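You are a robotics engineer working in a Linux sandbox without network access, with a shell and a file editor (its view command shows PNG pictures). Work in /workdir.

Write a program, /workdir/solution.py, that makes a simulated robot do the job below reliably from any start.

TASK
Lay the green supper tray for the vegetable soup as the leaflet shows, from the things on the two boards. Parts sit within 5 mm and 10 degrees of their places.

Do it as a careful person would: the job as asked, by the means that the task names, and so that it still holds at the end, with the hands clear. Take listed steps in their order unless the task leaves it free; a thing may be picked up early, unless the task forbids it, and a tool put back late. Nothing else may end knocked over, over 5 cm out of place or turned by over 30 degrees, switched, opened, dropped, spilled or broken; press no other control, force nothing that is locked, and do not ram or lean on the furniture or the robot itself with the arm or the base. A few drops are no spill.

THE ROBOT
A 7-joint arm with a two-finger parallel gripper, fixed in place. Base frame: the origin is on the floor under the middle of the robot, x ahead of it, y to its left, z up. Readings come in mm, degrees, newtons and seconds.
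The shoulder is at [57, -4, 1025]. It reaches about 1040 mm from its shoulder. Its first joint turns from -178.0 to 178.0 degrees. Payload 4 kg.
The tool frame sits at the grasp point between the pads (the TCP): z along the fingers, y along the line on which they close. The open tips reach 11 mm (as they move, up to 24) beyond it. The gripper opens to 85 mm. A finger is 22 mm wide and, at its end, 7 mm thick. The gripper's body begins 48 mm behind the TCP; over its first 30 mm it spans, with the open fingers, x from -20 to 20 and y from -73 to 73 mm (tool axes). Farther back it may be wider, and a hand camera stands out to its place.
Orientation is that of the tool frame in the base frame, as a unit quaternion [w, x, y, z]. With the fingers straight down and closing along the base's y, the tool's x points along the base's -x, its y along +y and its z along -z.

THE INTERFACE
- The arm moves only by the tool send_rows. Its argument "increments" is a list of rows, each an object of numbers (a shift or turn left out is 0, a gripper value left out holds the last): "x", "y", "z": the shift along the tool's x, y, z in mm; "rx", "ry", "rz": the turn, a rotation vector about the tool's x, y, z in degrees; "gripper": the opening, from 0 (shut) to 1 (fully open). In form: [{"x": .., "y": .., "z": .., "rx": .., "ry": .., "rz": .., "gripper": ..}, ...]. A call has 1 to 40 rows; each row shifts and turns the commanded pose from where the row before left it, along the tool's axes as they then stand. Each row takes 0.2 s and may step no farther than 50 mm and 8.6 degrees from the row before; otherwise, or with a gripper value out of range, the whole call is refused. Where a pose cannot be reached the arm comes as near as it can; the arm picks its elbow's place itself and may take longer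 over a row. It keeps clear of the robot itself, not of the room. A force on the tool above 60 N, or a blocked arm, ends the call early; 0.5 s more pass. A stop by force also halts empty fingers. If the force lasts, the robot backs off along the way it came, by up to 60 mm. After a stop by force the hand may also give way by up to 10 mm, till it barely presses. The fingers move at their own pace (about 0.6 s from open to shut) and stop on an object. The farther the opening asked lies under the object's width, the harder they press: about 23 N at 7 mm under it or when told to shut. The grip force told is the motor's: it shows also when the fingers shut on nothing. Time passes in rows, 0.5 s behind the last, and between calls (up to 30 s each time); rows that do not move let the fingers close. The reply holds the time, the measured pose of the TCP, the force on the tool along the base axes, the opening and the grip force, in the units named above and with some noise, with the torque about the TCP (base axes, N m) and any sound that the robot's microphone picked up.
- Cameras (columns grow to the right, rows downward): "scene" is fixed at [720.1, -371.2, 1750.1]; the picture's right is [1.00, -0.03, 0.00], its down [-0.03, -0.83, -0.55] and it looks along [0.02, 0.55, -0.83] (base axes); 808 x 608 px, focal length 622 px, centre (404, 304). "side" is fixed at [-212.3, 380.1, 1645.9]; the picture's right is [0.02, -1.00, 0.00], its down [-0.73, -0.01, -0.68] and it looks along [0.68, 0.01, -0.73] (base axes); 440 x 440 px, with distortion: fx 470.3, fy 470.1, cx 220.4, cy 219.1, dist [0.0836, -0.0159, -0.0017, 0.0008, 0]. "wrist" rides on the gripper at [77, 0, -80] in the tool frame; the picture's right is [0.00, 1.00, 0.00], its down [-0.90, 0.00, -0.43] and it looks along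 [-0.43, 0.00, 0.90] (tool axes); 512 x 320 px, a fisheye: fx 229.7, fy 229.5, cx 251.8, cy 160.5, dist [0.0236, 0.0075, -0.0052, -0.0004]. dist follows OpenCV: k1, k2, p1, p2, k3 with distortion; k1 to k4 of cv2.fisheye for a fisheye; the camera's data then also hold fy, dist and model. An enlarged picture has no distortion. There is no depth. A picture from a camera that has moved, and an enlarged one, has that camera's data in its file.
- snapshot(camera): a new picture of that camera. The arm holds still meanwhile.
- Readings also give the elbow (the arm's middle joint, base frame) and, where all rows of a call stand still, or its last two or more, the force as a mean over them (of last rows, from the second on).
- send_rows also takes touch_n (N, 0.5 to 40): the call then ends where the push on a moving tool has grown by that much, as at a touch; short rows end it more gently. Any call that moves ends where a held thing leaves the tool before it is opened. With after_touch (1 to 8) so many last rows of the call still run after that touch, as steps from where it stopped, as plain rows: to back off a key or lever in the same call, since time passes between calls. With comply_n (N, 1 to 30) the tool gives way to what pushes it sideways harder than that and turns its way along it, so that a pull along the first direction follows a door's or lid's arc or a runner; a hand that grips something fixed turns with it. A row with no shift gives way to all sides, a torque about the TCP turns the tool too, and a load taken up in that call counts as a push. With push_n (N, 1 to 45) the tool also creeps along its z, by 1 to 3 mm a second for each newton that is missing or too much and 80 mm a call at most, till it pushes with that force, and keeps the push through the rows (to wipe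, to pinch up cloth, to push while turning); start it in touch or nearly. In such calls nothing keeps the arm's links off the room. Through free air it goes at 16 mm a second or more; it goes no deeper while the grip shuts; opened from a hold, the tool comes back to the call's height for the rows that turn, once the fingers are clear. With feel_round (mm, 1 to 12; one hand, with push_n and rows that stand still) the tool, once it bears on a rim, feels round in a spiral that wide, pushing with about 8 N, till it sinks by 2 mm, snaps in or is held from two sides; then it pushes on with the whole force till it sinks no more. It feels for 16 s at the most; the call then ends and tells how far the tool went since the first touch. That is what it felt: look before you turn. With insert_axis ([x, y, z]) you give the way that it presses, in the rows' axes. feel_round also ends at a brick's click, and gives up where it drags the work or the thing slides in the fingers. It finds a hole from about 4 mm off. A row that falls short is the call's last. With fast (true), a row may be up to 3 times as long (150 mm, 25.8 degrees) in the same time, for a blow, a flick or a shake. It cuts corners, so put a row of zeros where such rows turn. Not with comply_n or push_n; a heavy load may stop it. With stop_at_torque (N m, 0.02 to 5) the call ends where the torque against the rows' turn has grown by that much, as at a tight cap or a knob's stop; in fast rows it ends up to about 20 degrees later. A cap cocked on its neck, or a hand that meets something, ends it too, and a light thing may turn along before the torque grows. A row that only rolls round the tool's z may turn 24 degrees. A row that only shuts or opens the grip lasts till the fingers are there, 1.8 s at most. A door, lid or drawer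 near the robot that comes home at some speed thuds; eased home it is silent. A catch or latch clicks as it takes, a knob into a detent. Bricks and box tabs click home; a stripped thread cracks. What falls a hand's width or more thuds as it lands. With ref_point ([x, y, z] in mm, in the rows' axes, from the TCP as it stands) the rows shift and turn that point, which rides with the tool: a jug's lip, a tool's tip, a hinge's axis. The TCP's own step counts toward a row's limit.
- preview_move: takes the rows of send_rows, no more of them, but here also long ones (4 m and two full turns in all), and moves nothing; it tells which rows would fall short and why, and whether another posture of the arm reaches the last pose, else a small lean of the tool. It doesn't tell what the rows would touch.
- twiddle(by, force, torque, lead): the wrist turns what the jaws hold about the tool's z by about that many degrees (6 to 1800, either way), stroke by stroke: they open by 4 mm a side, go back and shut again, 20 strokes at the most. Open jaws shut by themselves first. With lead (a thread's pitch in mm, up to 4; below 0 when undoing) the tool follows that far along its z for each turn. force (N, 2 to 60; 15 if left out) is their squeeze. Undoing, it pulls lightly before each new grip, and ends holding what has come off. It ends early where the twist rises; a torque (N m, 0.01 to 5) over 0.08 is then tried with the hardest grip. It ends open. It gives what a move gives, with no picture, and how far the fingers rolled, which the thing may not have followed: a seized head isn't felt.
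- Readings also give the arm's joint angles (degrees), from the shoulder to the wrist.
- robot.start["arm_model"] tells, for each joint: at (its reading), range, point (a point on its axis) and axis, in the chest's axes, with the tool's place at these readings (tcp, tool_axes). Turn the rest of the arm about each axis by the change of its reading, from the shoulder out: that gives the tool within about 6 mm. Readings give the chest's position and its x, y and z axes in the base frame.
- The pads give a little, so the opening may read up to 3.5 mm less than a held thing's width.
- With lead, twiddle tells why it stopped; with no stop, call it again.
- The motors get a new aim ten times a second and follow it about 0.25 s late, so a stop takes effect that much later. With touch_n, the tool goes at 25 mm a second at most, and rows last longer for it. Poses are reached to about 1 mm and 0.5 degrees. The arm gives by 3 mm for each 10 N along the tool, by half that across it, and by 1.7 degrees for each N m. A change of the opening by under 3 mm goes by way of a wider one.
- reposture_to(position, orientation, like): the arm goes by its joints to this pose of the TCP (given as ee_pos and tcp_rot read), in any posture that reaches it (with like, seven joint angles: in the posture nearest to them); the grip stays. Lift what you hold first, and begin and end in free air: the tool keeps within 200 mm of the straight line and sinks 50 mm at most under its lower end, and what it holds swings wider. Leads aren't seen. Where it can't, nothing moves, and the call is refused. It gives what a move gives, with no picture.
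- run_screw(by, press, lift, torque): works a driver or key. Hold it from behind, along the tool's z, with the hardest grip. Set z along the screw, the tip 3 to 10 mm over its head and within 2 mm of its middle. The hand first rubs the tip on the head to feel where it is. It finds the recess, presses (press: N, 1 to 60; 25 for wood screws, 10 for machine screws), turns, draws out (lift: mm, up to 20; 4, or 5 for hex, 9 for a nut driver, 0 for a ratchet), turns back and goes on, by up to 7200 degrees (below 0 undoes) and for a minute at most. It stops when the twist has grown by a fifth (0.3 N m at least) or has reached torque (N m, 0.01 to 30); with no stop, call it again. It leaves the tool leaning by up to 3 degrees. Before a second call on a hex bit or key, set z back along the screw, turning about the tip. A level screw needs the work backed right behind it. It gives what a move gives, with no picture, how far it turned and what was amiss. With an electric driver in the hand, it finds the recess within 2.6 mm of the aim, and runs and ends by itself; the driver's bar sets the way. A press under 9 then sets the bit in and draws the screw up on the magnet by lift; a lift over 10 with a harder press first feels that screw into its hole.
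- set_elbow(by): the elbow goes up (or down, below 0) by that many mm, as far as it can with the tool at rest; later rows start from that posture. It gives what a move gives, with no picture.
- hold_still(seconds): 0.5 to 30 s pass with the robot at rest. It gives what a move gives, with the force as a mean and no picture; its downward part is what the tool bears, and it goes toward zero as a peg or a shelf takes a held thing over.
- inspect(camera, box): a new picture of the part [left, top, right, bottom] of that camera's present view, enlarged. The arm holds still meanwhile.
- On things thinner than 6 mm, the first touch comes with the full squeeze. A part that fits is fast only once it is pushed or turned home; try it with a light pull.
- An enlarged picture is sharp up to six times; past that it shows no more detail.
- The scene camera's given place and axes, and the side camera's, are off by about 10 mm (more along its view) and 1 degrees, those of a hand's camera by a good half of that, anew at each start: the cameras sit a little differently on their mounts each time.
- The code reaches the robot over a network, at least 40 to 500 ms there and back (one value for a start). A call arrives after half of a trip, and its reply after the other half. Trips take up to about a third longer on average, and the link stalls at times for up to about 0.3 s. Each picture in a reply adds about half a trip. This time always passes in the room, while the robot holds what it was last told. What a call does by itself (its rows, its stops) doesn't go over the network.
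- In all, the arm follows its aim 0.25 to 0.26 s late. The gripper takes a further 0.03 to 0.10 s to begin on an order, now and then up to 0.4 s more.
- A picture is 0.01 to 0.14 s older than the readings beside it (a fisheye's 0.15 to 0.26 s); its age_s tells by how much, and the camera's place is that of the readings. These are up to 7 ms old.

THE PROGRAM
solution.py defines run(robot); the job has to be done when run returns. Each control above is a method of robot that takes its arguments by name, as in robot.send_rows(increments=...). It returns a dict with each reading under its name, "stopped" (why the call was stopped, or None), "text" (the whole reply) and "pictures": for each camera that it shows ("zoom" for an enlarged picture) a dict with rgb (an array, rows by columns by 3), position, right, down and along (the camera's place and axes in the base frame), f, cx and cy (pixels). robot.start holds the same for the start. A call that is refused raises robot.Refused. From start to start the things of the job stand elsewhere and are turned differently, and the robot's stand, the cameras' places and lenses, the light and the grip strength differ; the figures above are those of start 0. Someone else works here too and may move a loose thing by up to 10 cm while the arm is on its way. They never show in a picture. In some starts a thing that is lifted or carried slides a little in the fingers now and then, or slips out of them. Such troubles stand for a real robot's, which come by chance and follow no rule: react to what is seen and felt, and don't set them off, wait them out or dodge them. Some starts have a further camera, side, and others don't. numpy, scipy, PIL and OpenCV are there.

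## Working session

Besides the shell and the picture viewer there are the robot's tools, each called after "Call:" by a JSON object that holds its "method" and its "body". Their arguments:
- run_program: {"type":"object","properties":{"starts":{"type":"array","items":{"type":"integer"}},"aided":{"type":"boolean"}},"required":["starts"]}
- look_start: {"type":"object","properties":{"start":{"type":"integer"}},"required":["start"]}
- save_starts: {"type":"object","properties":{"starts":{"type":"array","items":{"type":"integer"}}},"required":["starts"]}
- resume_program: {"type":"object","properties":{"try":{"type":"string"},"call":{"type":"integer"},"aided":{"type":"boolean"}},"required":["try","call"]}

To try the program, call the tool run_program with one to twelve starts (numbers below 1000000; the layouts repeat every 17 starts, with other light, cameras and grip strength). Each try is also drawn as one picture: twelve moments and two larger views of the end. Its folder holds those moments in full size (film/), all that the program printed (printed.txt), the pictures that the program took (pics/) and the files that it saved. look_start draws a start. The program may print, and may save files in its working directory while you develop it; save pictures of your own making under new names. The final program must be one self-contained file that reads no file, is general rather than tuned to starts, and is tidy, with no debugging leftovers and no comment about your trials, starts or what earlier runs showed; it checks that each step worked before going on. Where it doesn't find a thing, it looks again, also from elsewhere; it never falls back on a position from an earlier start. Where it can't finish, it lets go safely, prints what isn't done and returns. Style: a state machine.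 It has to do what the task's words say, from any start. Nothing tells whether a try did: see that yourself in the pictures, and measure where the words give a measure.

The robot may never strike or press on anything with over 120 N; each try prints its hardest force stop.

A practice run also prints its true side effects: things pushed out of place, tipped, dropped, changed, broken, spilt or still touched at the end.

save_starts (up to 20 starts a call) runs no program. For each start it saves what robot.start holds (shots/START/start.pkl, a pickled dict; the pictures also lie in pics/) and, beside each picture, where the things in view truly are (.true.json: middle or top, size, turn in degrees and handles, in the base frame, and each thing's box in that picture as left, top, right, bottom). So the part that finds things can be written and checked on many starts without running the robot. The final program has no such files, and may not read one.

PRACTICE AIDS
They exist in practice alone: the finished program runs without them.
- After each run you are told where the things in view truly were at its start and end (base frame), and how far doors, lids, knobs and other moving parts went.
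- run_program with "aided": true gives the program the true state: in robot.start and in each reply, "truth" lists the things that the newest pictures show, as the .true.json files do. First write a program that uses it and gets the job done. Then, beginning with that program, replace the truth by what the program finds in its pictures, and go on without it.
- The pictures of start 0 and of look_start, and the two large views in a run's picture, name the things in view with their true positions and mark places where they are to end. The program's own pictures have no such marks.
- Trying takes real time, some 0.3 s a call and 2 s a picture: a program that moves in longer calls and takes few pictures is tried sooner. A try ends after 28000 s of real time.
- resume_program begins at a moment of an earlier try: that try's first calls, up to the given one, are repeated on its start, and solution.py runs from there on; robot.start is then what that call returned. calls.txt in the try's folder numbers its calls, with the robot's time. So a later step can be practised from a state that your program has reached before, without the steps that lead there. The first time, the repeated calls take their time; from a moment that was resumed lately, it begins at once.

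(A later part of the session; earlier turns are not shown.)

```bash
cd /workdir; ls; wc -l src/*.py dev/*.py; cat src/a_head.py src/b_shapes.py
```

```text
dev
pics
runs
shots
solution.py
src
start0
   81 src/a_head.py
  194 src/b_shapes.py
  125 src/c_arm.py
  220 src/d_plan.py
  185 src/e_picture.py
  224 src/f_fit.py
  131 dev/aided_job.py
   73 dev/cam.py
   15 dev/data.py
   25 dev/lib.py
   55 dev/lib0.py
   28 dev/meas.py
   10 dev/mont.py
   28 dev/plan.py
   11 dev/plantest.py
   11 dev/showlog.py
   11 dev/survey_job.py
    8 dev/t_over.py
   19 dev/t_refine.py
   14 dev/t_search.py
   26 dev/t_shape.py
   30 dev/t_shape2.py
 1524 total
"""Lays the green supper tray as the leaflet "Soup place setting" shows.

Every thing is a known shape whose pose is fitted to pictures of the hand camera.
A state machine (class Job) takes the leaflet's steps in order; for each part it
looks, plans a grasp, picks, carries, looks again, sets down and checks the result.
Lengths are in mm, angles in degrees, poses are 4 x 4 matrices in the base frame.
"""
from dataclasses import dataclass, field, replace
from functools import cached_property, lru_cache
from itertools import product

import cv2
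import numpy as np
from scipy.optimize import least_squares
from scipy.spatial import ConvexHull
from scipy.spatial.transform import Rotation

UP = np.array([0.0, 0.0, 1.0])


# ---------------------------------------------------------------- poses

def shift(x=0.0, y=0.0, z=0.0):
    pose = np.eye(4)
    pose[:3, 3] = x, y, z
    return pose


def turn(x=0.0, y=0.0, z=0.0):
    """The pose of a rotation vector."""
    pose = np.eye(4)
    pose[:3, :3] = Rotation.from_rotvec([x, y, z], degrees=True).as_matrix()
    return pose


def inverse(pose):
    return np.linalg.inv(pose)


def apply(pose, points):
    return np.asarray(points, float) @ pose[:3, :3].T + pose[:3, 3]


def unit(vectors):
    vectors = np.asarray(vectors, float)
    return vectors / np.maximum(np.linalg.norm(vectors, axis=-1, keepdims=True), 1e-9)


def wrap(angle, period=360.0):
    return (angle + period / 2) % period - period / 2


def bearing(vector):
    return float(np.degrees(np.arctan2(vector[1], vector[0])))


def yaw(pose):
    return bearing(pose[:3, 0])


def angle_between(a, b):
    return float(np.degrees(np.arccos(np.clip(unit(a) @ unit(b), -1, 1))))


def rotation_vector(pose):
    return Rotation.from_matrix(pose[:3, :3]).as_rotvec(degrees=True)


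def swing(a, b):
    """The shortest turn that takes direction a to direction b."""
    return turn(*(unit(np.cross(a, b)) * angle_between(a, b)))


def distance(a, b):
    return float(np.linalg.norm(a[:3, 3] - b[:3, 3]))


def downward(heading, pitch=0.0, roll=0.0):
    """Fingers down with the camera towards heading; pitch points them towards the camera's side."""
    return turn(z=heading) @ turn(x=180) @ turn(y=pitch) @ turn(x=roll)


# ---------------------------------------------------------------- shapes

class Solid:
    """A convex body: its corners, bounding planes, edges and the colour that it shows."""

    def __init__(self, corners, colour=None, top_colour=None):
        hull = ConvexHull(corners)
        self.colour, self.top_colour = colour, top_colour or colour
        self.corners = hull.points[hull.vertices]
        self.planes = np.unique(hull.equations.round(4), axis=0)
        self.triangles = hull.points[hull.simplices]
        self.normals = hull.equations[:, :3]
        edges = [(*np.delete(hull.simplices[face], k), face, other)
                 for face, others in enumerate(hull.neighbors) for k, other in enumerate(others)
                 if face < other and self.normals[face] @ self.normals[other] < 0.99999]
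        edges = np.array(edges)
        self.edges = hull.points[edges[:, :2]]
        self.edge_normals = self.normals[edges[:, 2:]]
        self.creased = np.einsum('ij,ij->i', *self.edge_normals.transpose(1, 0, 2)) < 0.85

    def span(self, origins, directions, grown=0.0):
        """Where lines enter and leave the body; they miss it where the entry lies past the exit."""
        slope = directions @ self.planes[:, :3].T
        slope = np.where(np.abs(slope) < 1e-7, 1e-7, slope)
        at = (grown - origins @ self.planes[:, :3].T - self.planes[:, 3]) / slope
        return np.where(slope < 0, at, -np.inf).max(-1), np.where(slope > 0, at, np.inf).min(-1)

    def seen_edges(self, eye):
        """The edges that make its outline from there, and its creases on that side."""
        facing = np.einsum('eij,ej->ei', self.edge_normals, eye - self.edges[:, 0]) > 0
        return self.edges[(facing[:, 0] != facing[:, 1]) | (facing[:, 0] & self.creased)]

    def surface(self, spacing):
        """Points spread evenly over the faces, with their normals."""
        a, b, c = self.triangles.transpose(1, 0, 2)
        areas = np.cumsum(np.linalg.norm(np.cross(b - a, c - a), axis=1) / 2)
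        k = np.arange(max(8, int(areas[-1] / spacing ** 2))) + 0.5
        face = np.searchsorted(areas, k / len(k) * areas[-1])
        s, t = np.sqrt(k * 0.7549 % 1)[:, None], (k * 0.5698 % 1)[:, None]
        return a[face] * (1 - s) + s * (b[face] * (1 - t) + c[face] * t), self.normals[face]


def box(xs, ys, zs):
    return [(x, y, z) for x in xs for y in ys for z in zs]


def circle(radius, z, x=0.0, count=40):
    a = np.arange(count) * 2 * np.pi / count
    return np.column_stack([x + radius * np.cos(a), radius * np.sin(a), np.full(count, float(z))])


def revolve(profile, count=32):
    return np.vstack([circle(radius, z, count=count) for radius, z in profile])


def rounded(length, width, radius, z):
    """The outline of a rectangle with round corners."""
    a = np.radians([quarter * 90 + step for quarter in range(4) for step in range(0, 91, 15)])
    sx, sy = np.repeat([1, -1, -1, 1], 7), np.repeat([1, 1, -1, -1], 7)
    return np.column_stack([sx * (length / 2 - radius) + radius * np.cos(a),
                            sy * (width / 2 - radius) + radius * np.sin(a), np.full(28, float(z))])


def mirrored(half):
    """A closed outline from its half at y >= 0."""
    half = np.array(half, float)
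    return np.vstack([half, (half * [1, -1, 1])[-2:0:-1]])


@dataclass(eq=False)
class Shape:
    """A kind of thing; its origin is the middle of its foot as it stands in the leaflet."""
    kind: str
    solids: list
    symmetry: float                              # the turn that leaves it the same; 0 if round
    lines: list = field(default_factory=list)    # closed lines to be seen on it, besides its edges
    outlined: bool = True                        # whether its solids' edges are to be seen

    def __post_init__(self):
        self.corners = np.vstack([solid.corners for solid in self.solids])
        self.height = self.corners[:, 2].max()
        self.middle = np.array([0, 0, self.height / 2])
        self.radius = np.linalg.norm(self.corners - self.middle, axis=1).max()
        self.points = np.vstack([self.corners] + [solid.surface(7)[0] for solid in self.solids])


def pot_shape(colour):
    return Shape('pot', [Solid(revolve([(14.5, 0), (15.5, 1), (15.5, 50), (12.5, 58.5), (1, 61)]), colour)], 0)


def cruet_shape(oil, label, cap):
    return Shape('cruet', [Solid(revolve([(17, 0), (18, 1), (18, 33)])),
                           Solid(revolve([(18.1, 33), (18.1, 60.3)]), label),
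                           Solid(revolve([(18, 60.3), (18, 70.5), (9, 91.3)]), oil),
                           Solid(revolve([(8.8, 91.3), (8.8, 102)], 20)),
                           Solid(revolve([(10.8, 102), (10.8, 115), (9.8, 116)]), cap)], 0)


def rack_shape():
    fin = [(-6, 6), (6, 6), (-6, 23.7), (6, 23.7), (-1.7, 31), (1.7, 31)]
    fins = [Solid([(k * SLOT_PITCH + x, y, z) for x, z in fin for y in (-26.1, 26.1)], 'steel')
            for k in (-1.5, -0.5, 0.5, 1.5)]
    return Shape('rack', [Solid(box((-45, 45), (-26.8, 26.8), (0, 6)), 'steel')] + fins, 180)


def toast_shape():
    half = [(45.5, 0), (47.5, 45), (43, 51), (37, 55), (20, 57.3), (0, 58)]
    return Shape('toast', [Solid([(side * x, y, z) for x, z in half for side in (-1, 1)
                                  for y in (-5.4, 5.4)], 'toast')], 180)


def spoon_shape():
    rim = mirrored([(-63.5, 0, 28), (-61.5, 6, 26.5), (-57, 11.5, 24), (-49, 16.5, 20), (-39, 18.6, 16),
                    (-29, 17.6, 12.5), (-19, 14.6, 10), (-9, 11, 8), (1, 8.5, 7), (13, 7, 6.5), (30, 6.5, 6),
                    (48, 6.8, 5), (57, 6.6, 4), (61.5, 4.2, 3), (63.3, 0, 2.5)])
    keel = np.array([(-52, 0, 12), (-35, 0, 3), (-14, 0, 0), (1, 0, 1), (13, 0, 2), (57, 0, 0)])
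    whole = np.vstack([rim, keel])
    return Shape('spoon', [Solid(whole[(whole[:, 0] >= a) & (whole[:, 0] <= b)], 'yellow')
                           for a, b in ((-70, -9), (-9, 13), (13, 70))], 360, [rim], outlined=False)


SOCKETS = {'olive oil cruet': (-73, 19.25), 'salt pot': (-24, 16.75),
           'pepper pot': (24, 16.75), 'almond oil cruet': (73, 19.25)}   # place along the block, radius
SOCKET_FLOOR, BLOCK_TOP = 5.5, 26.0
SLOT_PITCH, SLOT_FLOOR = 25.5, 6.0
SAUCER_FLOOR, SAUCER_FOOT, SAUCER_SLOPE = 4.5, 31.0, 28.0
TRAY_FLOOR, BOARD_TOP = 3.2, 9.0
TRAY_WALL = ((-8.5, -3.7, -2.2, 0.0, 0.5), (TRAY_FLOOR, 9.6, 16, 16, 0))   # height by distance from the rim

TRAY = Shape('tray', [Solid(np.vstack([rounded(306, 201, 18, 0), rounded(320, 215, 25, 14.7)]), 'green')], 180)
BOARD = Shape('board', [Solid(np.vstack([rounded(280, 215, 12, z) for z in (0, BOARD_TOP)]), 'beech')], 180)
BLOCK = Shape('block', [Solid(box((-100, 100), (-27, 27), (0, BLOCK_TOP)), 'walnut')], 180,
              [circle(radius, BLOCK_TOP, x) for x, radius in SOCKETS.values()])
SAUCER = Shape('saucer', [Solid(revolve([(SAUCER_FOOT, 0), (60.9, 16.6), (60.3, 17.9)], 64), 'yellow')], 0)
BOWL = Shape('bowl', [Solid(revolve([(24, 0), (39, 13), (47, 26), (49.7, 38), (52, 53.5)], 56), 'yellow', 'cream')], 0,
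             [circle(49.2, 53.6, count=56)])
TOAST = toast_shape()
SHAPES = {'cruet block': BLOCK, 'salt pot': pot_shape('white'), 'pepper pot': pot_shape('black'),
          'olive oil cruet': cruet_shape('olive', 'navy', 'red'),
          'almond oil cruet': cruet_shape('almond', 'purple', 'white'),
          'saucer': SAUCER, 'bowl': BOWL, 'toast rack': rack_shape(),
          'middle toast': TOAST, 'far toast': TOAST, 'near toast': TOAST, 'spoon': spoon_shape()}

# The leaflet, in the order of its steps: what each part stands on, and its pose there.
# The tray's x runs to the diner's right, its y away from the diner.
LEAFLET = {
    'cruet block': ('tray', shift(0, 66.7, TRAY_FLOOR)),
    **{name: ('cruet block', shift(SOCKETS[name][0], 0, SOCKET_FLOOR))
       for name in ('salt pot', 'pepper pot', 'olive oil cruet', 'almond oil cruet')},
    'saucer': ('tray', shift(-82.8, -31, TRAY_FLOOR)),
    'bowl': ('saucer', shift(0, 0, SAUCER_FLOOR)),
    'toast rack': ('tray', shift(97.8, -31, TRAY_FLOOR) @ turn(z=90)),
    **{name: ('toast rack', shift(k * SLOT_PITCH, 0, SLOT_FLOOR) @ turn(z=-90))
       for name, k in (('far toast', 1), ('middle toast', 0), ('near toast', -1))},
    'spoon': ('tray', shift(13, -39, TRAY_FLOOR) @ turn(z=-90)),
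}


# ---------------------------------------------------------------- the hand

CAMERA_IN_TOOL = np.array([[0, -0.9035, -0.4286, 77], [1, 0, 0, 0], [0, -0.4286, 0.9035, -80], [0, 0, 0, 1]])
FULL_OPENING, PAD_HALF_WIDTH = 85.0, 11.0


def fingertip(opening):
    """How far the tips reach beyond the TCP."""
    return float(np.sqrt(57.5 ** 2 - (opening / 2 - 5.7) ** 2) - 33)


@lru_cache(maxsize=None)
def hand_shape(opening):
    """The gripper and its cameras in the tool frame, at an opening in whole mm."""
    y, z = opening / 2, fingertip(opening)
    crank = np.interp(opening, (0, 45, 85), (57, 62, 62.5)), np.interp(opening, (0, 45, 85), (-65, -77, -89))

    def link(half_width, *joints):
        return [(x, jy + 7 * np.cos(a), jz + 7 * np.sin(a)) for x in (-half_width, half_width)
                for jy, jz in joints for a in np.arange(8) * np.pi / 4]

    finger = [box((-11, 11), (y, y + 7), (z - 37.5, z)),
              box((-7.5, 7.5), (y + 7, y + 13.5), (z - 40, z - 6.5)),
              link(13.5, (y + 7.5, z - 44), (y + 26, z - 50), crank),
              link(13.5, (y + 7.5, z - 44), (13, -78)),
              link(19.5, (0.7 * y + 9, 0.7 * z - 54), (13, -78)),
              link(8, (31, -84), crank)]
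    body = [box((-12, 12), (-16, 16), (-50,)) + box((-15, 15), (-42, 42), (-84, -103)),
            revolve([(38, -103), (38, -150), (46, -152), (46, -260)], 12),
            box((-55, -32), (-16, 16), (-121, -84)),
            box((37, 77), (-50, 50), (-169, -139)),
            apply(shift(81, 0, -101) @ turn(y=-25), box((-48, 14), (-14, 14), (-14, 14)))]
    parts = [np.array(part) * [1, side, 1] for part in finger for side in (-1, 1)] + body
    return Shape('hand', [Solid(part) for part in parts], 180)
```

```bash
cd /workdir; cat src/c_arm.py src/d_plan.py
```

```text
# ---------------------------------------------------------------- the arm

SHOULDER = np.array([60.0, 0.0, 1025.0])
UPPER_ARM, FOREARM, WRIST_TO_TCP = 420.8, 314.4, 309.5
ROW_TIME, MAX_ROWS = 0.2, 40


def hand_angles(tool):
    """The hand's heading, counted on from the arm's own bearing, and its lean as a rotation vector."""
    lean = swing(-UP, tool[:3, 2])
    arm = bearing(apply(tool, (0, 0, -WRIST_TO_TCP)) - SHOULDER)
    return arm + wrap(yaw(lean.T @ tool) - arm), rotation_vector(lean), arm


def between(a, b, shares):
    """Poses on the straight way from a to b; the hand never turns through the wrist's end stop."""
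    (heading_a, lean_a, _), (heading_b, lean_b, _) = hand_angles(a), hand_angles(b)
    return [shift(*(a[:3, 3] * (1 - s) + b[:3, 3] * s)) @ turn(*(lean_a * (1 - s) + lean_b * s))
            @ downward(heading_a * (1 - s) + heading_b * s) for s in shares]


def reach_margin(tool):
    """How far a pose is from the arm's limits, in mm or degrees; below 0 it is out of reach."""
    wrist = apply(tool, (0, 0, -WRIST_TO_TCP)) - SHOULDER
    span = np.linalg.norm(wrist)
    if not 300 < span < 722:
        return min(span - 300, 722 - span)
    drop = np.degrees(np.arccos((FOREARM ** 2 + span ** 2 - UPPER_ARM ** 2) / (2 * FOREARM * span)))
    forearm = apply(turn(*(unit(np.cross(UP, wrist)) * drop)), wrist)
    heading, _, arm = hand_angles(tool)
    return min(722 - span, 2 * (110 - angle_between(forearm, tool[:3, 2])), 150 - abs(heading - arm))


def rows_through(start, poses):
    rows = []
    for pose in poses:
        step = inverse(start) @ pose
        values = np.round([*step[:3, 3], *rotation_vector(step)], 4).tolist()
        rows.append(dict(zip(('x', 'y', 'z', 'rx', 'ry', 'rz'), values)))
        start = pose
    return rows


class Arm:
    """Moves the tool to poses in the base frame and keeps the newest readings."""

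    def __init__(self, robot):
        self.robot = robot
        self.read(robot.start)
        self.aim = self.tool.copy()

    def read(self, reply):
        w, x, y, z = reply['tcp_rot']
        self.tool = shift(*reply['ee_pos'])
        self.tool[:3, :3] = Rotation.from_quat([x, y, z, w]).as_matrix()
        self.gap = reply['finger_gap']
        self.squeeze = reply['grasp_force']
        self.force = np.array(reply['contact_force'])
        self.joints = reply['joint angles']
        self.stopped = reply['stopped']

    def send(self, poses, openings=None, **options):
        """One row to each pose. Tells whether all rows ran."""
        for first in range(0, len(poses), MAX_ROWS):
            part = poses[first:first + MAX_ROWS]
            rows = rows_through(self.aim, part)
            for row, opening in zip(rows, [] if openings is None else openings[first:]):
                row['gripper'] = float(np.clip(opening / FULL_OPENING, 0, 1))
            self.read(self.robot.send_rows(increments=rows, **options))
            self.aim = part[-1]
            if self.stopped or distance(self.aim, self.tool) > 12:
                self.aim = self.tool.copy()
                return False
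        return True

    def eased(self, start, goal, speed):
        """Row poses from start to goal that begin and end gently."""
        coarse = between(start, goal, np.linspace(0, 1, 9))
        angle = sum(np.linalg.norm(rotation_vector(inverse(a) @ b)) for a, b in zip(coarse, coarse[1:]))
        count = int(np.ceil(1.6 * max(distance(start, goal) / speed, angle / 36) / ROW_TIME)) + 1
        return between(start, goal, (1 - np.cos(np.pi * np.arange(1, count + 1) / count)) / 2)

    def move(self, *goals, speed=220.0):
        """Through the goals in free air, and to rest."""
        poses = [self.aim]
        for goal in goals:
            poses += self.eased(poses[-1], goal, speed)
        return self.send(poses[1:] + [poses[-1]] * 2)

    def settle(self, goal, within=0.5):
        """Takes out what a move has left between the measured pose and the goal."""
        for _ in range(3):
            if distance(self.tool, goal) < within and np.linalg.norm(rotation_vector(inverse(goal) @ self.tool)) < 0.5:
                break
            self.aim = self.tool.copy()
            if not self.move(goal):
                return False
        self.aim = goal
        return True

    def feel(self, goal, step, force):
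        """Straight to the goal in short rows. Tells whether it got there untouched."""
        count = max(1, int(np.ceil(distance(self.aim, goal) / step)))
        return self.send(between(self.aim, goal, np.arange(1, count + 1) / count), touch_n=force)

    def open_to(self, opening):
        return self.send([self.aim], [opening])

    def can_follow(self, goals):
        poses = [self.aim]
        for goal in goals:
            count = 1 + int(abs(hand_angles(goal)[0] - hand_angles(poses[-1])[0]) // 45)
            poses += between(poses[-1], goal, np.arange(1, count + 1) / count)
        reply = self.robot.preview_move(increments=rows_through(self.aim, poses[1:MAX_ROWS + 1]))
        return reply

    def reposture(self, goal):
        """Goes to a pose by the joints, with the elbow up and the wrist unwound."""
        heading, _, arm = hand_angles(goal)
        x, y, z, w = Rotation.from_matrix(goal[:3, :3]).as_quat().tolist()
        self.read(self.robot.reposture_to(position=goal[:3, 3].tolist(), orientation=[w, x, y, z],
                                          like=[arm, 25, 0, 85, 0, 55, heading - arm]))
        self.aim = self.tool.copy()


# ---------------------------------------------------------------- the room

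@dataclass(eq=False)
class Thing:
    name: str
    shape: Shape
    pose: np.ndarray

    @property
    def middle(self):
        return apply(self.pose, self.shape.middle)

    @property
    def lean(self):
        return angle_between(self.pose[:3, 2], UP)

    @property
    def period(self):
        """The turn about the upright that leaves it looking the same."""
        return self.shape.symmetry if self.lean < 45 else 360

    @property
    def turns(self):
        return self.period > 0

    @property
    def sliding(self):
        """The spread of a fit in which it stays flat on its support."""
        return 5, 5, 0, 0, 0, 5 * self.turns


def outside_rounded(points, length, width, radius):
    """How far points lie outside a rectangle with round corners."""
    q = np.abs(points[..., :2]) - [length / 2 - radius, width / 2 - radius]
    return np.linalg.norm(np.maximum(q, 0), axis=-1) + np.minimum(q.max(-1), 0) - radius


class World:
    """What is known of the table: its height, the tray, the boards and the parts."""

    def __init__(self, table):
        self.table = table
        self.tray = None
        self.boards = []
        self.parts = {}

    def floor(self, points):
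        """The height of the table, board or tray under each point."""
        points = np.asarray(points, float)
        height = np.zeros(points.shape[:-1])
        for board in self.boards:
            height[outside_rounded(apply(inverse(board.pose), points), 280, 215, 12) < 0] = BOARD_TOP
        if self.tray:
            rim = outside_rounded(apply(inverse(self.tray.pose), points), 320, 215, 25)
            height = np.maximum(height, np.interp(rim, *TRAY_WALL))
        return self.table + height

    def place_of(self, name):
        """Where the leaflet wants a part, given where its base now stands."""
        base, pose = LEAFLET[name]
        return (self.tray if base == 'tray' else self.parts[base]).pose @ pose


class Relief:
    """A height map of the parts, grown by several margins, for keeping the hand clear of them."""
    CELL, MARGINS = 2.0, (0, 2, 4, 8, 14)
    WORK_MARGIN, CLUTTER_HEIGHT = 45.0, 110.0

    def __init__(self, world, without=None):
        self.world = world
        bases = np.vstack([apply(thing.pose, thing.shape.corners) for thing in [world.tray, *world.boards]])
        parts = np.array([thing.middle for thing in world.parts.values()])
        self.origin = np.vstack([bases, parts])[:, :2].min(0) - 300
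        size = self.cells(np.vstack([bases, parts]).max(0) + 300)
        heights = np.zeros(size, np.float32)
        for thing in world.parts.values():
            if thing is not without:
                for solid in thing.shape.solids:
                    self.draw(heights, thing.pose, solid)
        # Other tableware may stand anywhere but between the robot and the tray, the boards and the parts.
        free = np.zeros(size, np.uint8)
        around = np.vstack([bases, SHOULDER + circle(300, 0), *(part + circle(60, 0) for part in parts)])
        cv2.fillConvexPoly(free, cv2.convexHull(self.cells(around)[:, ::-1].astype(np.int32)), 1)
        heights[cv2.dilate(free, self.disc(self.WORK_MARGIN)) == 0] = world.table + self.CLUTTER_HEIGHT
        self.maps = [cv2.dilate(heights, self.disc(margin)) + margin for margin in self.MARGINS]

    def disc(self, radius):
        return cv2.getStructuringElement(cv2.MORPH_ELLIPSE, (2 * int(radius / self.CELL) + 1,) * 2)

    def cells(self, points):
        return np.round((points[..., :2] - self.origin) / self.CELL).astype(int)

    def draw(self, heights, pose, solid):
        corners = self.cells(apply(pose, solid.corners))
        (i0, j0), (i1, j1) = corners.min(0), corners.max(0) + 1
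        xy = np.stack(np.mgrid[i0:i1, j0:j1], -1) * self.CELL + self.origin
        low, high = solid.span(apply(inverse(pose), np.dstack([xy, np.zeros(xy.shape[:2])])), pose[2, :3])
        heights[i0:i1, j0:j1] = np.maximum(heights[i0:i1, j0:j1], np.where(low < high, high, 0))

    def above(self, points, level):
        """The least height of the points over the map with that margin."""
        i, j = np.clip(self.cells(points), 0, np.array(self.maps[0].shape) - 1).T
        return float((points[:, 2] - self.maps[level][i, j]).min())

    def clearance(self, points):
        """The widest margin that the points keep, or how deep they lie in something as a negative."""
        points = points[points[:, 2] < self.world.table + 140]
        if not len(points):
            return self.MARGINS[-1]
        depth = min(self.above(points, 0), (points[:, 2] - self.world.floor(points)).min())
        if depth < 0:
            return depth
        return max(margin for level, margin in enumerate(self.MARGINS) if self.above(points, level) >= 0)

    def route(self, start, goal, points, spare=8.0):
        """Up, across and down from start to goal, no higher than the points riding on the tool need."""
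        shares = np.linspace(0, 1, 5 + int(distance(start, goal) / 15))
        poses = between(start, goal, shares)
        least = []
        for pose in poses:
            riding = apply(pose, points)
            room = min(self.above(riding, -1), (riding[:, 2] - self.world.floor(riding)).min() - 10)
            least.append(pose[2, 3] + spare - room)
        height = max(least)
        return [shift(z=max(0, height - pose[2, 3])) @ pose for pose in (start, goal)] + [goal]


# ---------------------------------------------------------------- grasps

@dataclass(eq=False)
class Grasp:
    tool: np.ndarray       # the tool's pose in the thing's frame
    width: float           # of the thing between the pads
    opening: float         # before gripping
    merit: float = 0.0
    slide: float = 0.0     # how far the fingers come in along their own axis; else from above


def side_grasp(contact, heading, pitch, lowest, width, opening, merit=0.0):
    """Upright pads about a contact point, with the lowest corner of the tips at a given height."""
    tool = shift(*contact) @ downward(heading, pitch)
    tip_height = lowest + PAD_HALF_WIDTH * abs(np.sin(np.radians(pitch)))
    beyond = (contact[2] - tip_height) / np.cos(np.radians(pitch))
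    return Grasp(tool @ shift(z=beyond - fingertip(width)), width, opening, merit)


def rim_grasps(rim, lean, depth, offset, opening, merit=0.0, slide=0.0):
    """Pinches all round a rim (radius, height), the hand leaning outwards."""
    for around in range(0, 360, 15):
        for flip in (0, 180):
            tool = (turn(z=around) @ shift(rim[0], 0, rim[1]) @ turn(y=lean) @ shift(x=-offset)
                    @ downward(90 + flip) @ shift(z=depth - fingertip(3)))
            yield Grasp(tool, 3.0, opening, merit, slide)


def grasps_of(shape):
    """The ways to hold a kind of thing that stands as it should."""
    pitches, both, around = range(-30, 31, 5), (0, 180), range(0, 360, 15)
    if shape.kind == 'block':
        return [side_grasp((x, 0, 19), h, p, 10.5, 54, 66, -abs(p - 10) / 10 - abs(x) / 12)
                for x in range(-36, 37, 12) for h in both for p in pitches]
    if shape.kind == 'rack':
        return [side_grasp((0, 0, 17), h, p, 6, 53, 68, -abs(p - 5) / 5) for h in both for p in pitches]
    if shape.kind == 'toast':
        return [side_grasp((0, 0, 51), h, p, 43, 11, 21, -abs(p - 10) / 10) for h in both for p in pitches]
    if shape.kind == 'pot':
        return [side_grasp((0, 0, 40), h, p, 27, 31, 45, -abs(p) / 5) for h in around for p in (-10, 0, 10, 20)]
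    if shape.kind == 'cruet':
        return [side_grasp((0, 0, 60), h, p, 48, 36, 50, -abs(p) / 5) for h in around for p in (-10, 0, 10, 20)]
    if shape.kind == 'spoon':
        return [side_grasp((x, 0, 4), h, p, 0.8, width, width + 11, -abs(p) / 15 - x / 10)
                for x, width in ((2, 17), (10, 14.5), (18, 13.5), (26, 13)) for h in both for p in range(-40, 41, 10)]
    if shape.kind == 'bowl':
        return list(rim_grasps((50.6, 53.5), 6, 17, 0, 18))
    return [grasp for lean in (50, 45, 40, 35) for grasp in
            rim_grasps((61, 18.3), lean, 12, 5, 17, (lean - 50) / 2, slide=22)]


@dataclass(eq=False)
class Plan:
    grasp: Grasp
    twist: np.ndarray      # how the thing is set down, in the frame of its place
    score: float


def release_opening(grasp):
    return grasp.opening if grasp.width < 5 else grasp.width + (4 if grasp.width < 12 else 7)


def rate_pose(relief, tool, grasp, opening, lift):
    """How good a tool pose is to come to and leave; None if it is out of reach."""
    backed = tool @ shift(z=-grasp.slide)
    margin = min(reach_margin(tool), reach_margin(shift(z=lift) @ backed))
    if margin < 0:
        return None
    points = np.vstack([hand_shape(round(size)).points for size in (opening, grasp.width)])
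    clear = min(relief.clearance(apply(pose, points)) for pose in ([tool, backed] if grasp.slide else [tool]))
    heading, _, arm = hand_angles(tool)
    return (4 * np.sqrt(clear) if clear >= 0 else 4 * clear - 4) + min(margin, 30) / 10 - abs(heading - arm) / 60


def plans_for(world, thing, goal):
    """Ways to take a thing to its goal, the best first."""
    relief = Relief(world, without=thing)
    grasps = grasps_of(thing.shape)
    lift = 90.0
    tilts = (0, -4, 4) if thing.shape.kind == 'toast' else (0,)
    picks = [(rate_pose(relief, thing.pose @ g.tool, g, g.opening, lift), g) for g in grasps]
    picks = sorted((pair for pair in picks if pair[0] is not None), key=lambda pair: -pair[0] - pair[1].merit)
    plans = []
    for rating, grasp in picks[:60 if thing.shape.symmetry else 12]:
        for spin, tilt in product(np.arange(0, 360, thing.shape.symmetry or 15), tilts):
            twist = turn(z=spin) @ shift(z=0.1 * abs(tilt)) @ turn(x=tilt)
            there = rate_pose(relief, goal @ twist @ grasp.tool, grasp, release_opening(grasp), lift)
            if there is not None:
                score = rating + there + grasp.merit - abs(wrap(spin)) / 90 - abs(tilt) / 5
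                plans.append(Plan(grasp, twist, score))
    return sorted(plans, key=lambda plan: -plan.score)
```

```bash
cd /workdir; cat src/e_picture.py src/f_fit.py
```

```text
# ---------------------------------------------------------------- pictures

# Brightness, redness and yellowness of each colour, and how widely each of the three varies.
COLOURS = {
    'almond': ((-0.55, 0.08, 0.62), (0.35, 0.06, 0.18)), 'beech': ((-0.6, 0.21, 0.34), (0.4, 0.05, 0.07)),
    'black': ((-1.4, 0.02, 0.06), (0.45, 0.08, 0.1)), 'cream': ((-0.3, 0.02, 0.11), (0.35, 0.04, 0.06)),
    'green': ((-0.6, -0.36, 0.13), (0.6, 0.15, 0.08)), 'navy': ((-1.3, -0.08, -0.15), (0.4, 0.1, 0.16)),
    'olive': ((-1.2, -0.2, 0.5), (0.4, 0.15, 0.28)), 'purple': ((-1.3, 0.42, -0.28), (0.4, 0.13, 0.2)),
    'red': ((-0.95, 0.48, 0.33), (0.4, 0.1, 0.1)), 'steel': ((-0.5, 0.02, 0.1), (0.45, 0.04, 0.06)),
    'toast': ((-0.7, 0.28, 0.63), (0.7, 0.07, 0.13)), 'walnut': ((-1.15, 0.25, 0.21), (0.4, 0.07, 0.08)),
    'white': ((-0.15, 0.02, 0.09), (0.45, 0.05, 0.07)), 'yellow': ((-0.55, 0.19, 0.97), (0.4, 0.05, 0.22)),
}
CHANCE = 0.35    # how well a shape matches where there is no such thing
DIRECTIONS = 8


def sample(image, pixels):
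    """The image's values at pixel positions, zero outside it."""
    flat = pixels.reshape(-1, 2).astype(np.float32)
    grid = np.resize(flat, (len(flat) // 1000 + 1, 1000, 2))
    values = cv2.remap(image, grid, None, cv2.INTER_LINEAR).reshape(-1, *image.shape[2:])
    return values[:len(flat)].reshape(*pixels.shape[:-1], *image.shape[2:])


def camera_pose(data):
    pose = np.eye(4)
    pose[:3] = np.column_stack([data['right'], data['down'], data['along'], data['position']])
    return pose


class Picture:
    """An enlarged picture, which is free of distortion, with the hand as it stood."""

    def __init__(self, data, opening=None):
        self.rgb = data['rgb']
        self.given = self.pose = camera_pose(data)
        self.focal, self.centre = data['f'], np.array([data['cx'], data['cy']]) - 0.5
        self.hand = None
        if opening is not None:
            self.hand = Thing('hand', hand_shape(round(opening)), self.given @ inverse(CAMERA_IN_TOOL))
        self.white = np.full(3, 200.0)
        self.maps = {}

    @property
    def eye(self):
        return self.pose[:3, 3]

    def project(self, points):
        local = (points - self.eye) @ self.pose[:3, :3]
        return self.centre + self.focal * local[..., :2] / np.maximum(local[..., 2:], 1.0)

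    def scale(self, points):
        """Pixels for each mm at the points."""
        return self.focal / np.maximum((points - self.eye) @ self.pose[:3, 2], 1.0)

    def rays(self, pixels):
        """In the camera's own axes."""
        return np.column_stack([(pixels - self.centre) / self.focal, np.ones(len(pixels))])

    def shows(self, pixels):
        return ((pixels > 3) & (pixels < np.array(self.rgb.shape[1::-1]) - 4)).all(-1)

    def cover(self, things):
        """A mask of the pixels that none of the things hides."""
        mask = np.ones(self.rgb.shape[:2], np.uint8)
        for thing in things:
            for solid in thing.shape.solids:
                corners = apply(thing.pose, solid.corners)
                if ((corners - self.eye) @ self.pose[:3, 2]).min() > 15:
                    cv2.fillConvexPoly(mask, cv2.convexHull(self.project(corners).round().astype(np.int32)), 0)
        return mask

    @cached_property
    def free(self):
        return cv2.erode(self.cover([self.hand] if self.hand else []), np.ones((7, 7)))

    @cached_property
    def tones(self):
        """Logarithmic brightness, redness and yellowness, against the cloth's white."""
        logs = np.log(cv2.GaussianBlur((self.rgb / self.white).astype(np.float32), None, 0.8) + 0.05)
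        return cv2.transform(logs, np.array([[1 / 3, 1 / 3, 1 / 3], [1, -1, 0], [0, 1, -1]]))

    @cached_property
    def slopes(self):
        """The products xx, xy and yy of the tones' gradients."""
        x, y = (cv2.Sobel(self.tones, -1, *order, scale=1 / 8) * np.float32([1, 1.8, 1.3]) for order in ((1, 0), (0, 1)))
        return np.dstack([(x * x).sum(2), (x * y).sum(2), (y * y).sum(2)])

    def colour_map(self, colour):
        """How much better than chance each pixel matches a colour."""
        if colour not in self.maps:
            self.maps[colour] = (colour_match(self.tones, colour) - CHANCE) * self.free
        return self.maps[colour]

    def edge_map(self, direction, slack):
        """How much better than chance an edge of that direction shows within so many pixels."""
        if (direction, slack) not in self.maps:
            strength = edge_match(edge_contrast(self.slopes, direction * np.pi / DIRECTIONS)).astype(np.float32)
            near = cv2.dilate(strength, cv2.getStructuringElement(cv2.MORPH_ELLIPSE, (2 * slack + 1,) * 2))
            self.maps[direction, slack] = (cv2.GaussianBlur(near, None, slack / 2) - CHANCE) * self.free
        return self.maps[direction, slack]


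def colour_match(tones, colour):
    middle, spread = np.float32(COLOURS[colour])
    return 1 / (1 + ((((tones - middle) / spread) ** 2).sum(-1) / 4) ** 2)


def edge_contrast(slopes, angle):
    """The squared gradient across an edge that runs at this angle, less that along it."""
    xx, xy, yy = np.moveaxis(slopes, -1, 0)
    along = xx * np.cos(angle) ** 2 + xy * np.sin(2 * angle) + yy * np.sin(angle) ** 2
    return np.maximum(xx + yy - 5 * along, 0)


def edge_match(contrast):
    return contrast / (contrast + 0.03 ** 2)


def white_of(pictures):
    """The colour of the cloth's ground, which is the commonest bright and nearly grey one."""
    pixels = np.vstack([picture.rgb[::4, ::4][picture.free[::4, ::4] > 0] for picture in pictures]) + 1.0
    pixels, white = pixels[pixels.max(1) < 254], np.ones(3)
    for spread in (0.3, 0.12, 0.08):
        grey = pixels[np.ptp(np.log(pixels / white), axis=1) < spread]
        white = np.median(grey[grey.sum(1) >= np.median(grey.sum(1))], axis=0)
    return white


def peak_offset(before, peak, after):
    """Where the parabola through three samples has its top."""
    return 0.5 * (before - after) / np.minimum(before - 2 * peak + after, -1e-9)


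def cloth_matches(pictures, table, reach):
    """Pairs of rays, from two pictures each, to the same spot of the tablecloth's print."""
    half, size = 20, 1300
    origin = np.append(np.mean([picture.eye[:2] for picture in pictures], axis=0) - size / 2, table)
    ground = origin + np.dstack([*np.meshgrid(np.arange(size), np.arange(size)), np.zeros((size, size))])
    plans = []
    for picture in pictures:
        pixels = picture.project(ground).astype(np.float32)
        sharp = cv2.remap(picture.free, pixels, None, cv2.INTER_NEAREST) & (picture.scale(ground) > 0.45)
        plans.append((cv2.remap(picture.tones[..., 1].copy(), pixels, None, cv2.INTER_CUBIC),
                      cv2.erode(sharp, np.ones((2 * half, 2 * half)))))
    matches = []
    for a, (plan, usable) in enumerate(plans):
        spots = cv2.goodFeaturesToTrack(plan, 250, 0.05, 20, mask=usable, blockSize=11)
        for (x, y), b in product([] if spots is None else spots[:, 0].astype(int), range(a + 1, len(plans))):
            wide = half + reach
            if not (plans[b][1][y, x] and wide <= min(x, y) and max(x, y) < size - wide):
                continue
            likeness = cv2.matchTemplate(plans[b][0][y - wide:y + wide + 1, x - wide:x + wide + 1],
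                                         plan[y - half:y + half + 1, x - half:x + half + 1], cv2.TM_CCOEFF_NORMED)
            _, best, _, (i, j) = cv2.minMaxLoc(likeness)
            if best > 0.85 and 0 < min(i, j) and max(i, j) < 2 * reach:
                moved = (i - reach + peak_offset(*likeness[j, i - 1:i + 2]),
                         j - reach + peak_offset(*likeness[j - 1:j + 2, i]), 0)
                matches.append([[k, *pictures[k].rays(pictures[k].project(spot[None]))[0]]
                                for k, spot in ((a, ground[y, x]), (b, ground[y, x] + moved))])
    return np.array(matches).reshape(-1, 2, 4)


def calibrate(pictures, table):
    """How the hand camera sits on its mount and how high the table is; None if the pictures don't tell."""
    def mount(values):
        return shift(*values[:3]) @ turn(*values[3:6])

    def misfit(values):
        poses = np.array([picture.given @ mount(values) for picture in pictures])[matches[..., 0].astype(int)]
        rays = np.einsum('mkij,mkj->mki', poses[..., :3, :3], matches[..., 1:])
        spots = poses[..., :2, 3] + rays[..., :2] * ((values[6] - poses[..., 2, 3]) / rays[..., 2])[..., None]
        return (spots[:, 0] - spots[:, 1]).ravel()

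    values = np.array([0, 0, 0, 0, 0, 0, table], float)
    for reach, tolerance in ((25, 2.0), (3, 0.4)):
        matches = cloth_matches(pictures, values[6], reach)
        if len(matches) < 60:
            return None
        values = least_squares(misfit, values, loss='cauchy', f_scale=tolerance).x
        for picture in pictures:
            picture.pose = picture.given @ mount(values)
    return (mount(values), float(values[6])) if np.median(np.abs(misfit(values))) < 0.5 else None


# ---------------------------------------------------------------- fitting shapes to pictures

def hidden(thing, points, eye, grown):
    """Which points the thing hides from the eye."""
    back = inverse(thing.pose)
    points, eye = apply(back, points), apply(back, eye)
    directions = unit(eye - points)
    blocked = np.zeros(len(points), bool)
    near = np.linalg.norm(np.cross(thing.shape.middle - points, directions), axis=1) < thing.shape.radius + grown
    for solid in thing.shape.solids if near.any() else []:
        entry, leaving = solid.span(points[near], directions[near], grown)
        blocked[near] |= (leaving > np.maximum(entry, 1.0)) & (entry < np.linalg.norm(eye - points[near], axis=1) - 25)
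    return blocked


def in_sight(points, picture, others):
    """Which points are in the picture, with neither the hand nor the other things before them."""
    blocked = ~picture.shows(picture.project(points))
    for other in [*others, *([picture.hand] if picture.hand else [])]:
        blocked |= hidden(other, points, picture.eye, 1.2)
    return ~blocked


def edge_points(thing, picture, count):
    """Evenly spread points on the edges that a picture should show of a thing, and the edges' directions."""
    eye = apply(inverse(thing.pose), picture.eye)
    segments = [np.stack([line, np.roll(line, 1, axis=0)], axis=1) for line in thing.shape.lines]
    segments += [solid.seen_edges(eye) for solid in thing.shape.solids if thing.shape.outlined]
    starts, ends = apply(thing.pose, np.vstack(segments)).transpose(1, 0, 2)
    lengths = np.linalg.norm(np.cross(ends - starts, unit(starts - picture.eye)), axis=1)
    lengths *= lengths > 0.3 * np.linalg.norm(ends - starts, axis=1)
    at = (np.arange(count) + 0.5) / count * lengths.sum()
    k = np.searchsorted(np.cumsum(lengths), at)
    back = ((np.cumsum(lengths)[k] - at) / lengths[k])[:, None]
    points = ends[k] * (1 - back) + starts[k] * back
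    front = ~hidden(thing, points, picture.eye, -0.4)
    return points[front], unit(ends[k] - starts[k])[front]


@lru_cache(maxsize=None)
def painted_points(shape):
    """Points on a shape's coloured faces, with their normals and colours."""
    points, normals, colours = [], [], []
    for solid in shape.solids:
        if solid.colour:
            on_faces, outward = solid.surface(shape.radius / 7)
            points.append(on_faces)
            normals.append(outward)
            colours.append(np.where(outward[:, 2] > 0.95, solid.top_colour, solid.colour))
    return np.vstack(points), np.vstack(normals), np.concatenate(colours)


def face_points(thing, picture):
    """Painted points that face the camera, with their colours and their shares of the view."""
    points, normals, colours = painted_points(thing.shape)
    points = apply(thing.pose, points)
    facing = np.einsum('ij,ij->i', normals @ thing.pose[:3, :3].T, unit(picture.eye - points))
    front = facing > 0.25
    front[front] = ~hidden(thing, points[front], picture.eye, -0.4)
    return points[front], colours[front], facing[front] / max(facing[front].sum(), 1e-9)


def edge_angles(picture, points, tangents):
    step = picture.project(points + 0.1 * tangents) - picture.project(points)
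    return np.arctan2(step[..., 1], step[..., 0])


def rate_moves(thing, pictures, moves, slack):
    """Roughly how well the thing would match the pictures after each of some small moves."""
    scores = np.zeros(len(moves))
    for picture in pictures:
        def pixels(points):
            return picture.project(points @ moves[:, :3, :3].transpose(0, 2, 1) + moves[:, None, :3, 3])

        points, tangents = edge_points(thing, picture, 90)
        directions = np.round(edge_angles(picture, points, tangents) * DIRECTIONS / np.pi).astype(int) % DIRECTIONS
        radius = int(2 ** np.clip(np.round(np.log2(slack * picture.scale(thing.middle))), 0, 3))
        for direction in np.unique(directions):
            there = pixels(points[directions == direction])
            scores += sample(picture.edge_map(direction, radius), there).sum(1) / len(points)
        points, colours, shares = face_points(thing, picture)
        for colour in np.unique(colours):
            there = pixels(points[colours == colour])
            scores += sample(picture.colour_map(colour), there) @ shares[colours == colour]
    return scores


class Edges:
    """The edges that a picture shows close to those expected of a thing."""

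    def __init__(self, thing, picture, others, reach):
        points, tangents = edge_points(thing, picture, 320)
        seen = in_sight(points, picture, others)
        self.share = seen.sum() / max(len(seen), 1)
        self.points, tangents = points[seen], tangents[seen]
        self.across = unit(np.cross(tangents, self.points - picture.eye))
        self.pixel = 1 / picture.scale(thing.middle)
        step = min(0.6 * self.pixel, reach / 4)
        offsets = np.arange(-reach - step, reach + 2 * step, step)
        slopes = sample(picture.slopes, picture.project(self.points[:, None] + offsets[:, None] * self.across[:, None]))
        contrast = edge_contrast(slopes, edge_angles(picture, self.points, tangents)[:, None])
        before, here, after = contrast[:, :-2], contrast[:, 1:-1], contrast[:, 2:]
        peaks = (here > before) & (here >= after)
        self.strengths = edge_match(here) * peaks
        self.offsets = offsets[1:-1] + step * np.where(peaks, peak_offset(before, here, after), 0)
        self.tolerance = float(np.hypot(0.45, 0.7 * self.pixel))

    def weights(self, expected, tolerance):
        return self.strengths * np.exp(-0.5 * ((self.offsets - expected) / tolerance) ** 2)


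def moved_by(change, frame):
    """The move in the base frame that shifts and turns by six values in another frame."""
    return frame @ shift(*change[:3]) @ turn(*change[3:]) @ inverse(frame)


def refine(thing, pictures, others, spread, frame=None, change=(0,) * 6):
    """Fits the thing's pose to the pictures' edges.

    spread says how far it may well have shifted along and turned about the axes of frame.
    """
    frame = shift(*thing.middle) if frame is None else frame
    stiffness = np.diag(1 / np.maximum(spread, 1e-4) ** 2)
    change = np.array(change, float)
    for reach in (4.5, 3.0, 2.0):
        trial = replace(thing, pose=moved_by(change, frame) @ thing.pose)
        found = [Edges(trial, picture, others, reach) for picture in pictures]
        pivot = apply(frame, change[:3])
        levers = [np.hstack([edges.across @ frame[:3, :3],
                             np.radians(np.cross(edges.points - pivot, edges.across)) @ frame[:3, :3]])
                  for edges in found]
        step = np.zeros(6)
        for looseness in np.geomspace(reach / 2, reach / 6, 7):
            system, pull = stiffness.copy(), -stiffness @ change
            for edges, lever in zip(found, levers):
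                weights = edges.weights((lever @ step)[:, None], max(looseness, edges.tolerance))
                total = weights.sum(1) + 1e-9
                trust = total / (total + 0.25) * 0.4 / edges.tolerance ** 2
                system += lever.T @ (lever * trust[:, None])
                pull += lever.T @ (trust * (weights * edges.offsets).sum(1) / total)
            step = np.linalg.solve(system, pull)
        change += step
    return replace(thing, pose=moved_by(change, frame) @ thing.pose)


@dataclass
class Match:
    thing: Thing
    edges: float      # the share of its visible edges that the pictures bear out
    colour: float     # the same for its colours
    sight: float      # how much of it is in sight, summed over the pictures

    @property
    def evidence(self):
        return self.sight * (self.edges + 0.6 * self.colour - 1.6 * CHANCE)


def judge(thing, pictures, others):
    edges, colour, sight = 0.0, 0.0, 1e-9
    for picture in pictures:
        found = Edges(thing, picture, others, 2.0)
        points, colours, shares = face_points(thing, picture)
        shares = shares * in_sight(points, picture, others)
        if found.share > 0.1 and shares.any():
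            tones = sample(picture.tones, picture.project(points))
            colour += found.share * sum(colour_match(tones[colours == name], name) @ shares[colours == name]
                                        for name in np.unique(colours)) / shares.sum()
            edges += found.share * found.weights(0, found.tolerance).max(1).mean()
            sight += found.share
    return Match(thing, edges / sight, colour / sight, sight)


def moves_of(changes, frame):
    """moved_by for many changes at once."""
    moves = np.tile(np.eye(4), (len(changes), 1, 1))
    moves[:, :3, :3] = Rotation.from_rotvec(changes[:, 3:], degrees=True).as_matrix()
    moves[:, :3, 3] = changes[:, :3]
    return frame @ moves @ inverse(frame)


def grid(*axes):
    return np.stack(np.meshgrid(*axes, indexing='ij'), -1).reshape(-1, len(axes)).astype(float)


def home_in(thing, pictures, step):
    """Slides and turns a resting thing to where it matches best, in ever smaller steps."""
    near = np.arange(-2, 3)
    while step > 2:
        step /= 2
        spins = near * np.degrees(step / thing.shape.radius) if thing.turns else [0]
        moves = moves_of(grid(near * step, near * step, [0], [0], [0], spins), shift(*thing.middle))
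        thing = replace(thing, pose=moves[rate_moves(thing, pictures, moves, step).argmax()] @ thing.pose)
    return thing


def search(thing, pictures, others, floor, centre, radius, keep=6):
    """The best matches of a thing that rests, turned anyhow, within a radius of the centre."""
    step = max(5.0, thing.shape.radius / 8)
    spins = np.arange(0, thing.period, np.degrees(step / thing.shape.radius)) if thing.turns else [0]
    tiles = int(np.ceil(radius / max(90, thing.shape.radius)))
    half = radius / tiles
    inner = grid(*[np.arange(step / 2 - half, half, step)] * 2, [0])
    middle = thing.middle
    rise = middle[2] - apply(thing.pose, thing.shape.corners)[:, 2].min()
    seeds = []
    for tile in grid(*[np.arange(half - radius, radius, 2 * half)] * 2, [0]) + centre:
        spots = tile + inner
        spots[:, 2] = floor(spots) + rise
        tile[2] = np.median(spots[:, 2])
        showing = [picture for picture in pictures if picture.shows(picture.project(spots)).mean() > 0.2]
        moves = moves_of(np.pad(spots - tile, ((0, 0), (0, 3))), np.eye(4))
        for spin in spins:
            trial = replace(thing, pose=shift(*tile) @ turn(z=spin) @ shift(*-middle) @ thing.pose)
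            scores = rate_moves(trial, showing, moves, step / 2)
            seeds += [(scores[k], spots[k], moves[k] @ trial.pose) for k in np.argsort(-scores)[:20]]
    chosen, matches = [], []
    for score, spot, pose in sorted(seeds, key=lambda seed: -seed[0]):
        if score > 0 and len(chosen) < keep and all(np.linalg.norm(spot - other) > 2 * step for other in chosen):
            chosen.append(spot)
            trial = home_in(replace(thing, pose=pose), pictures, step)
            matches.append(judge(refine(trial, pictures, others, trial.sliding), pictures, others))
    return sorted(matches, key=lambda match: -match.evidence)
```

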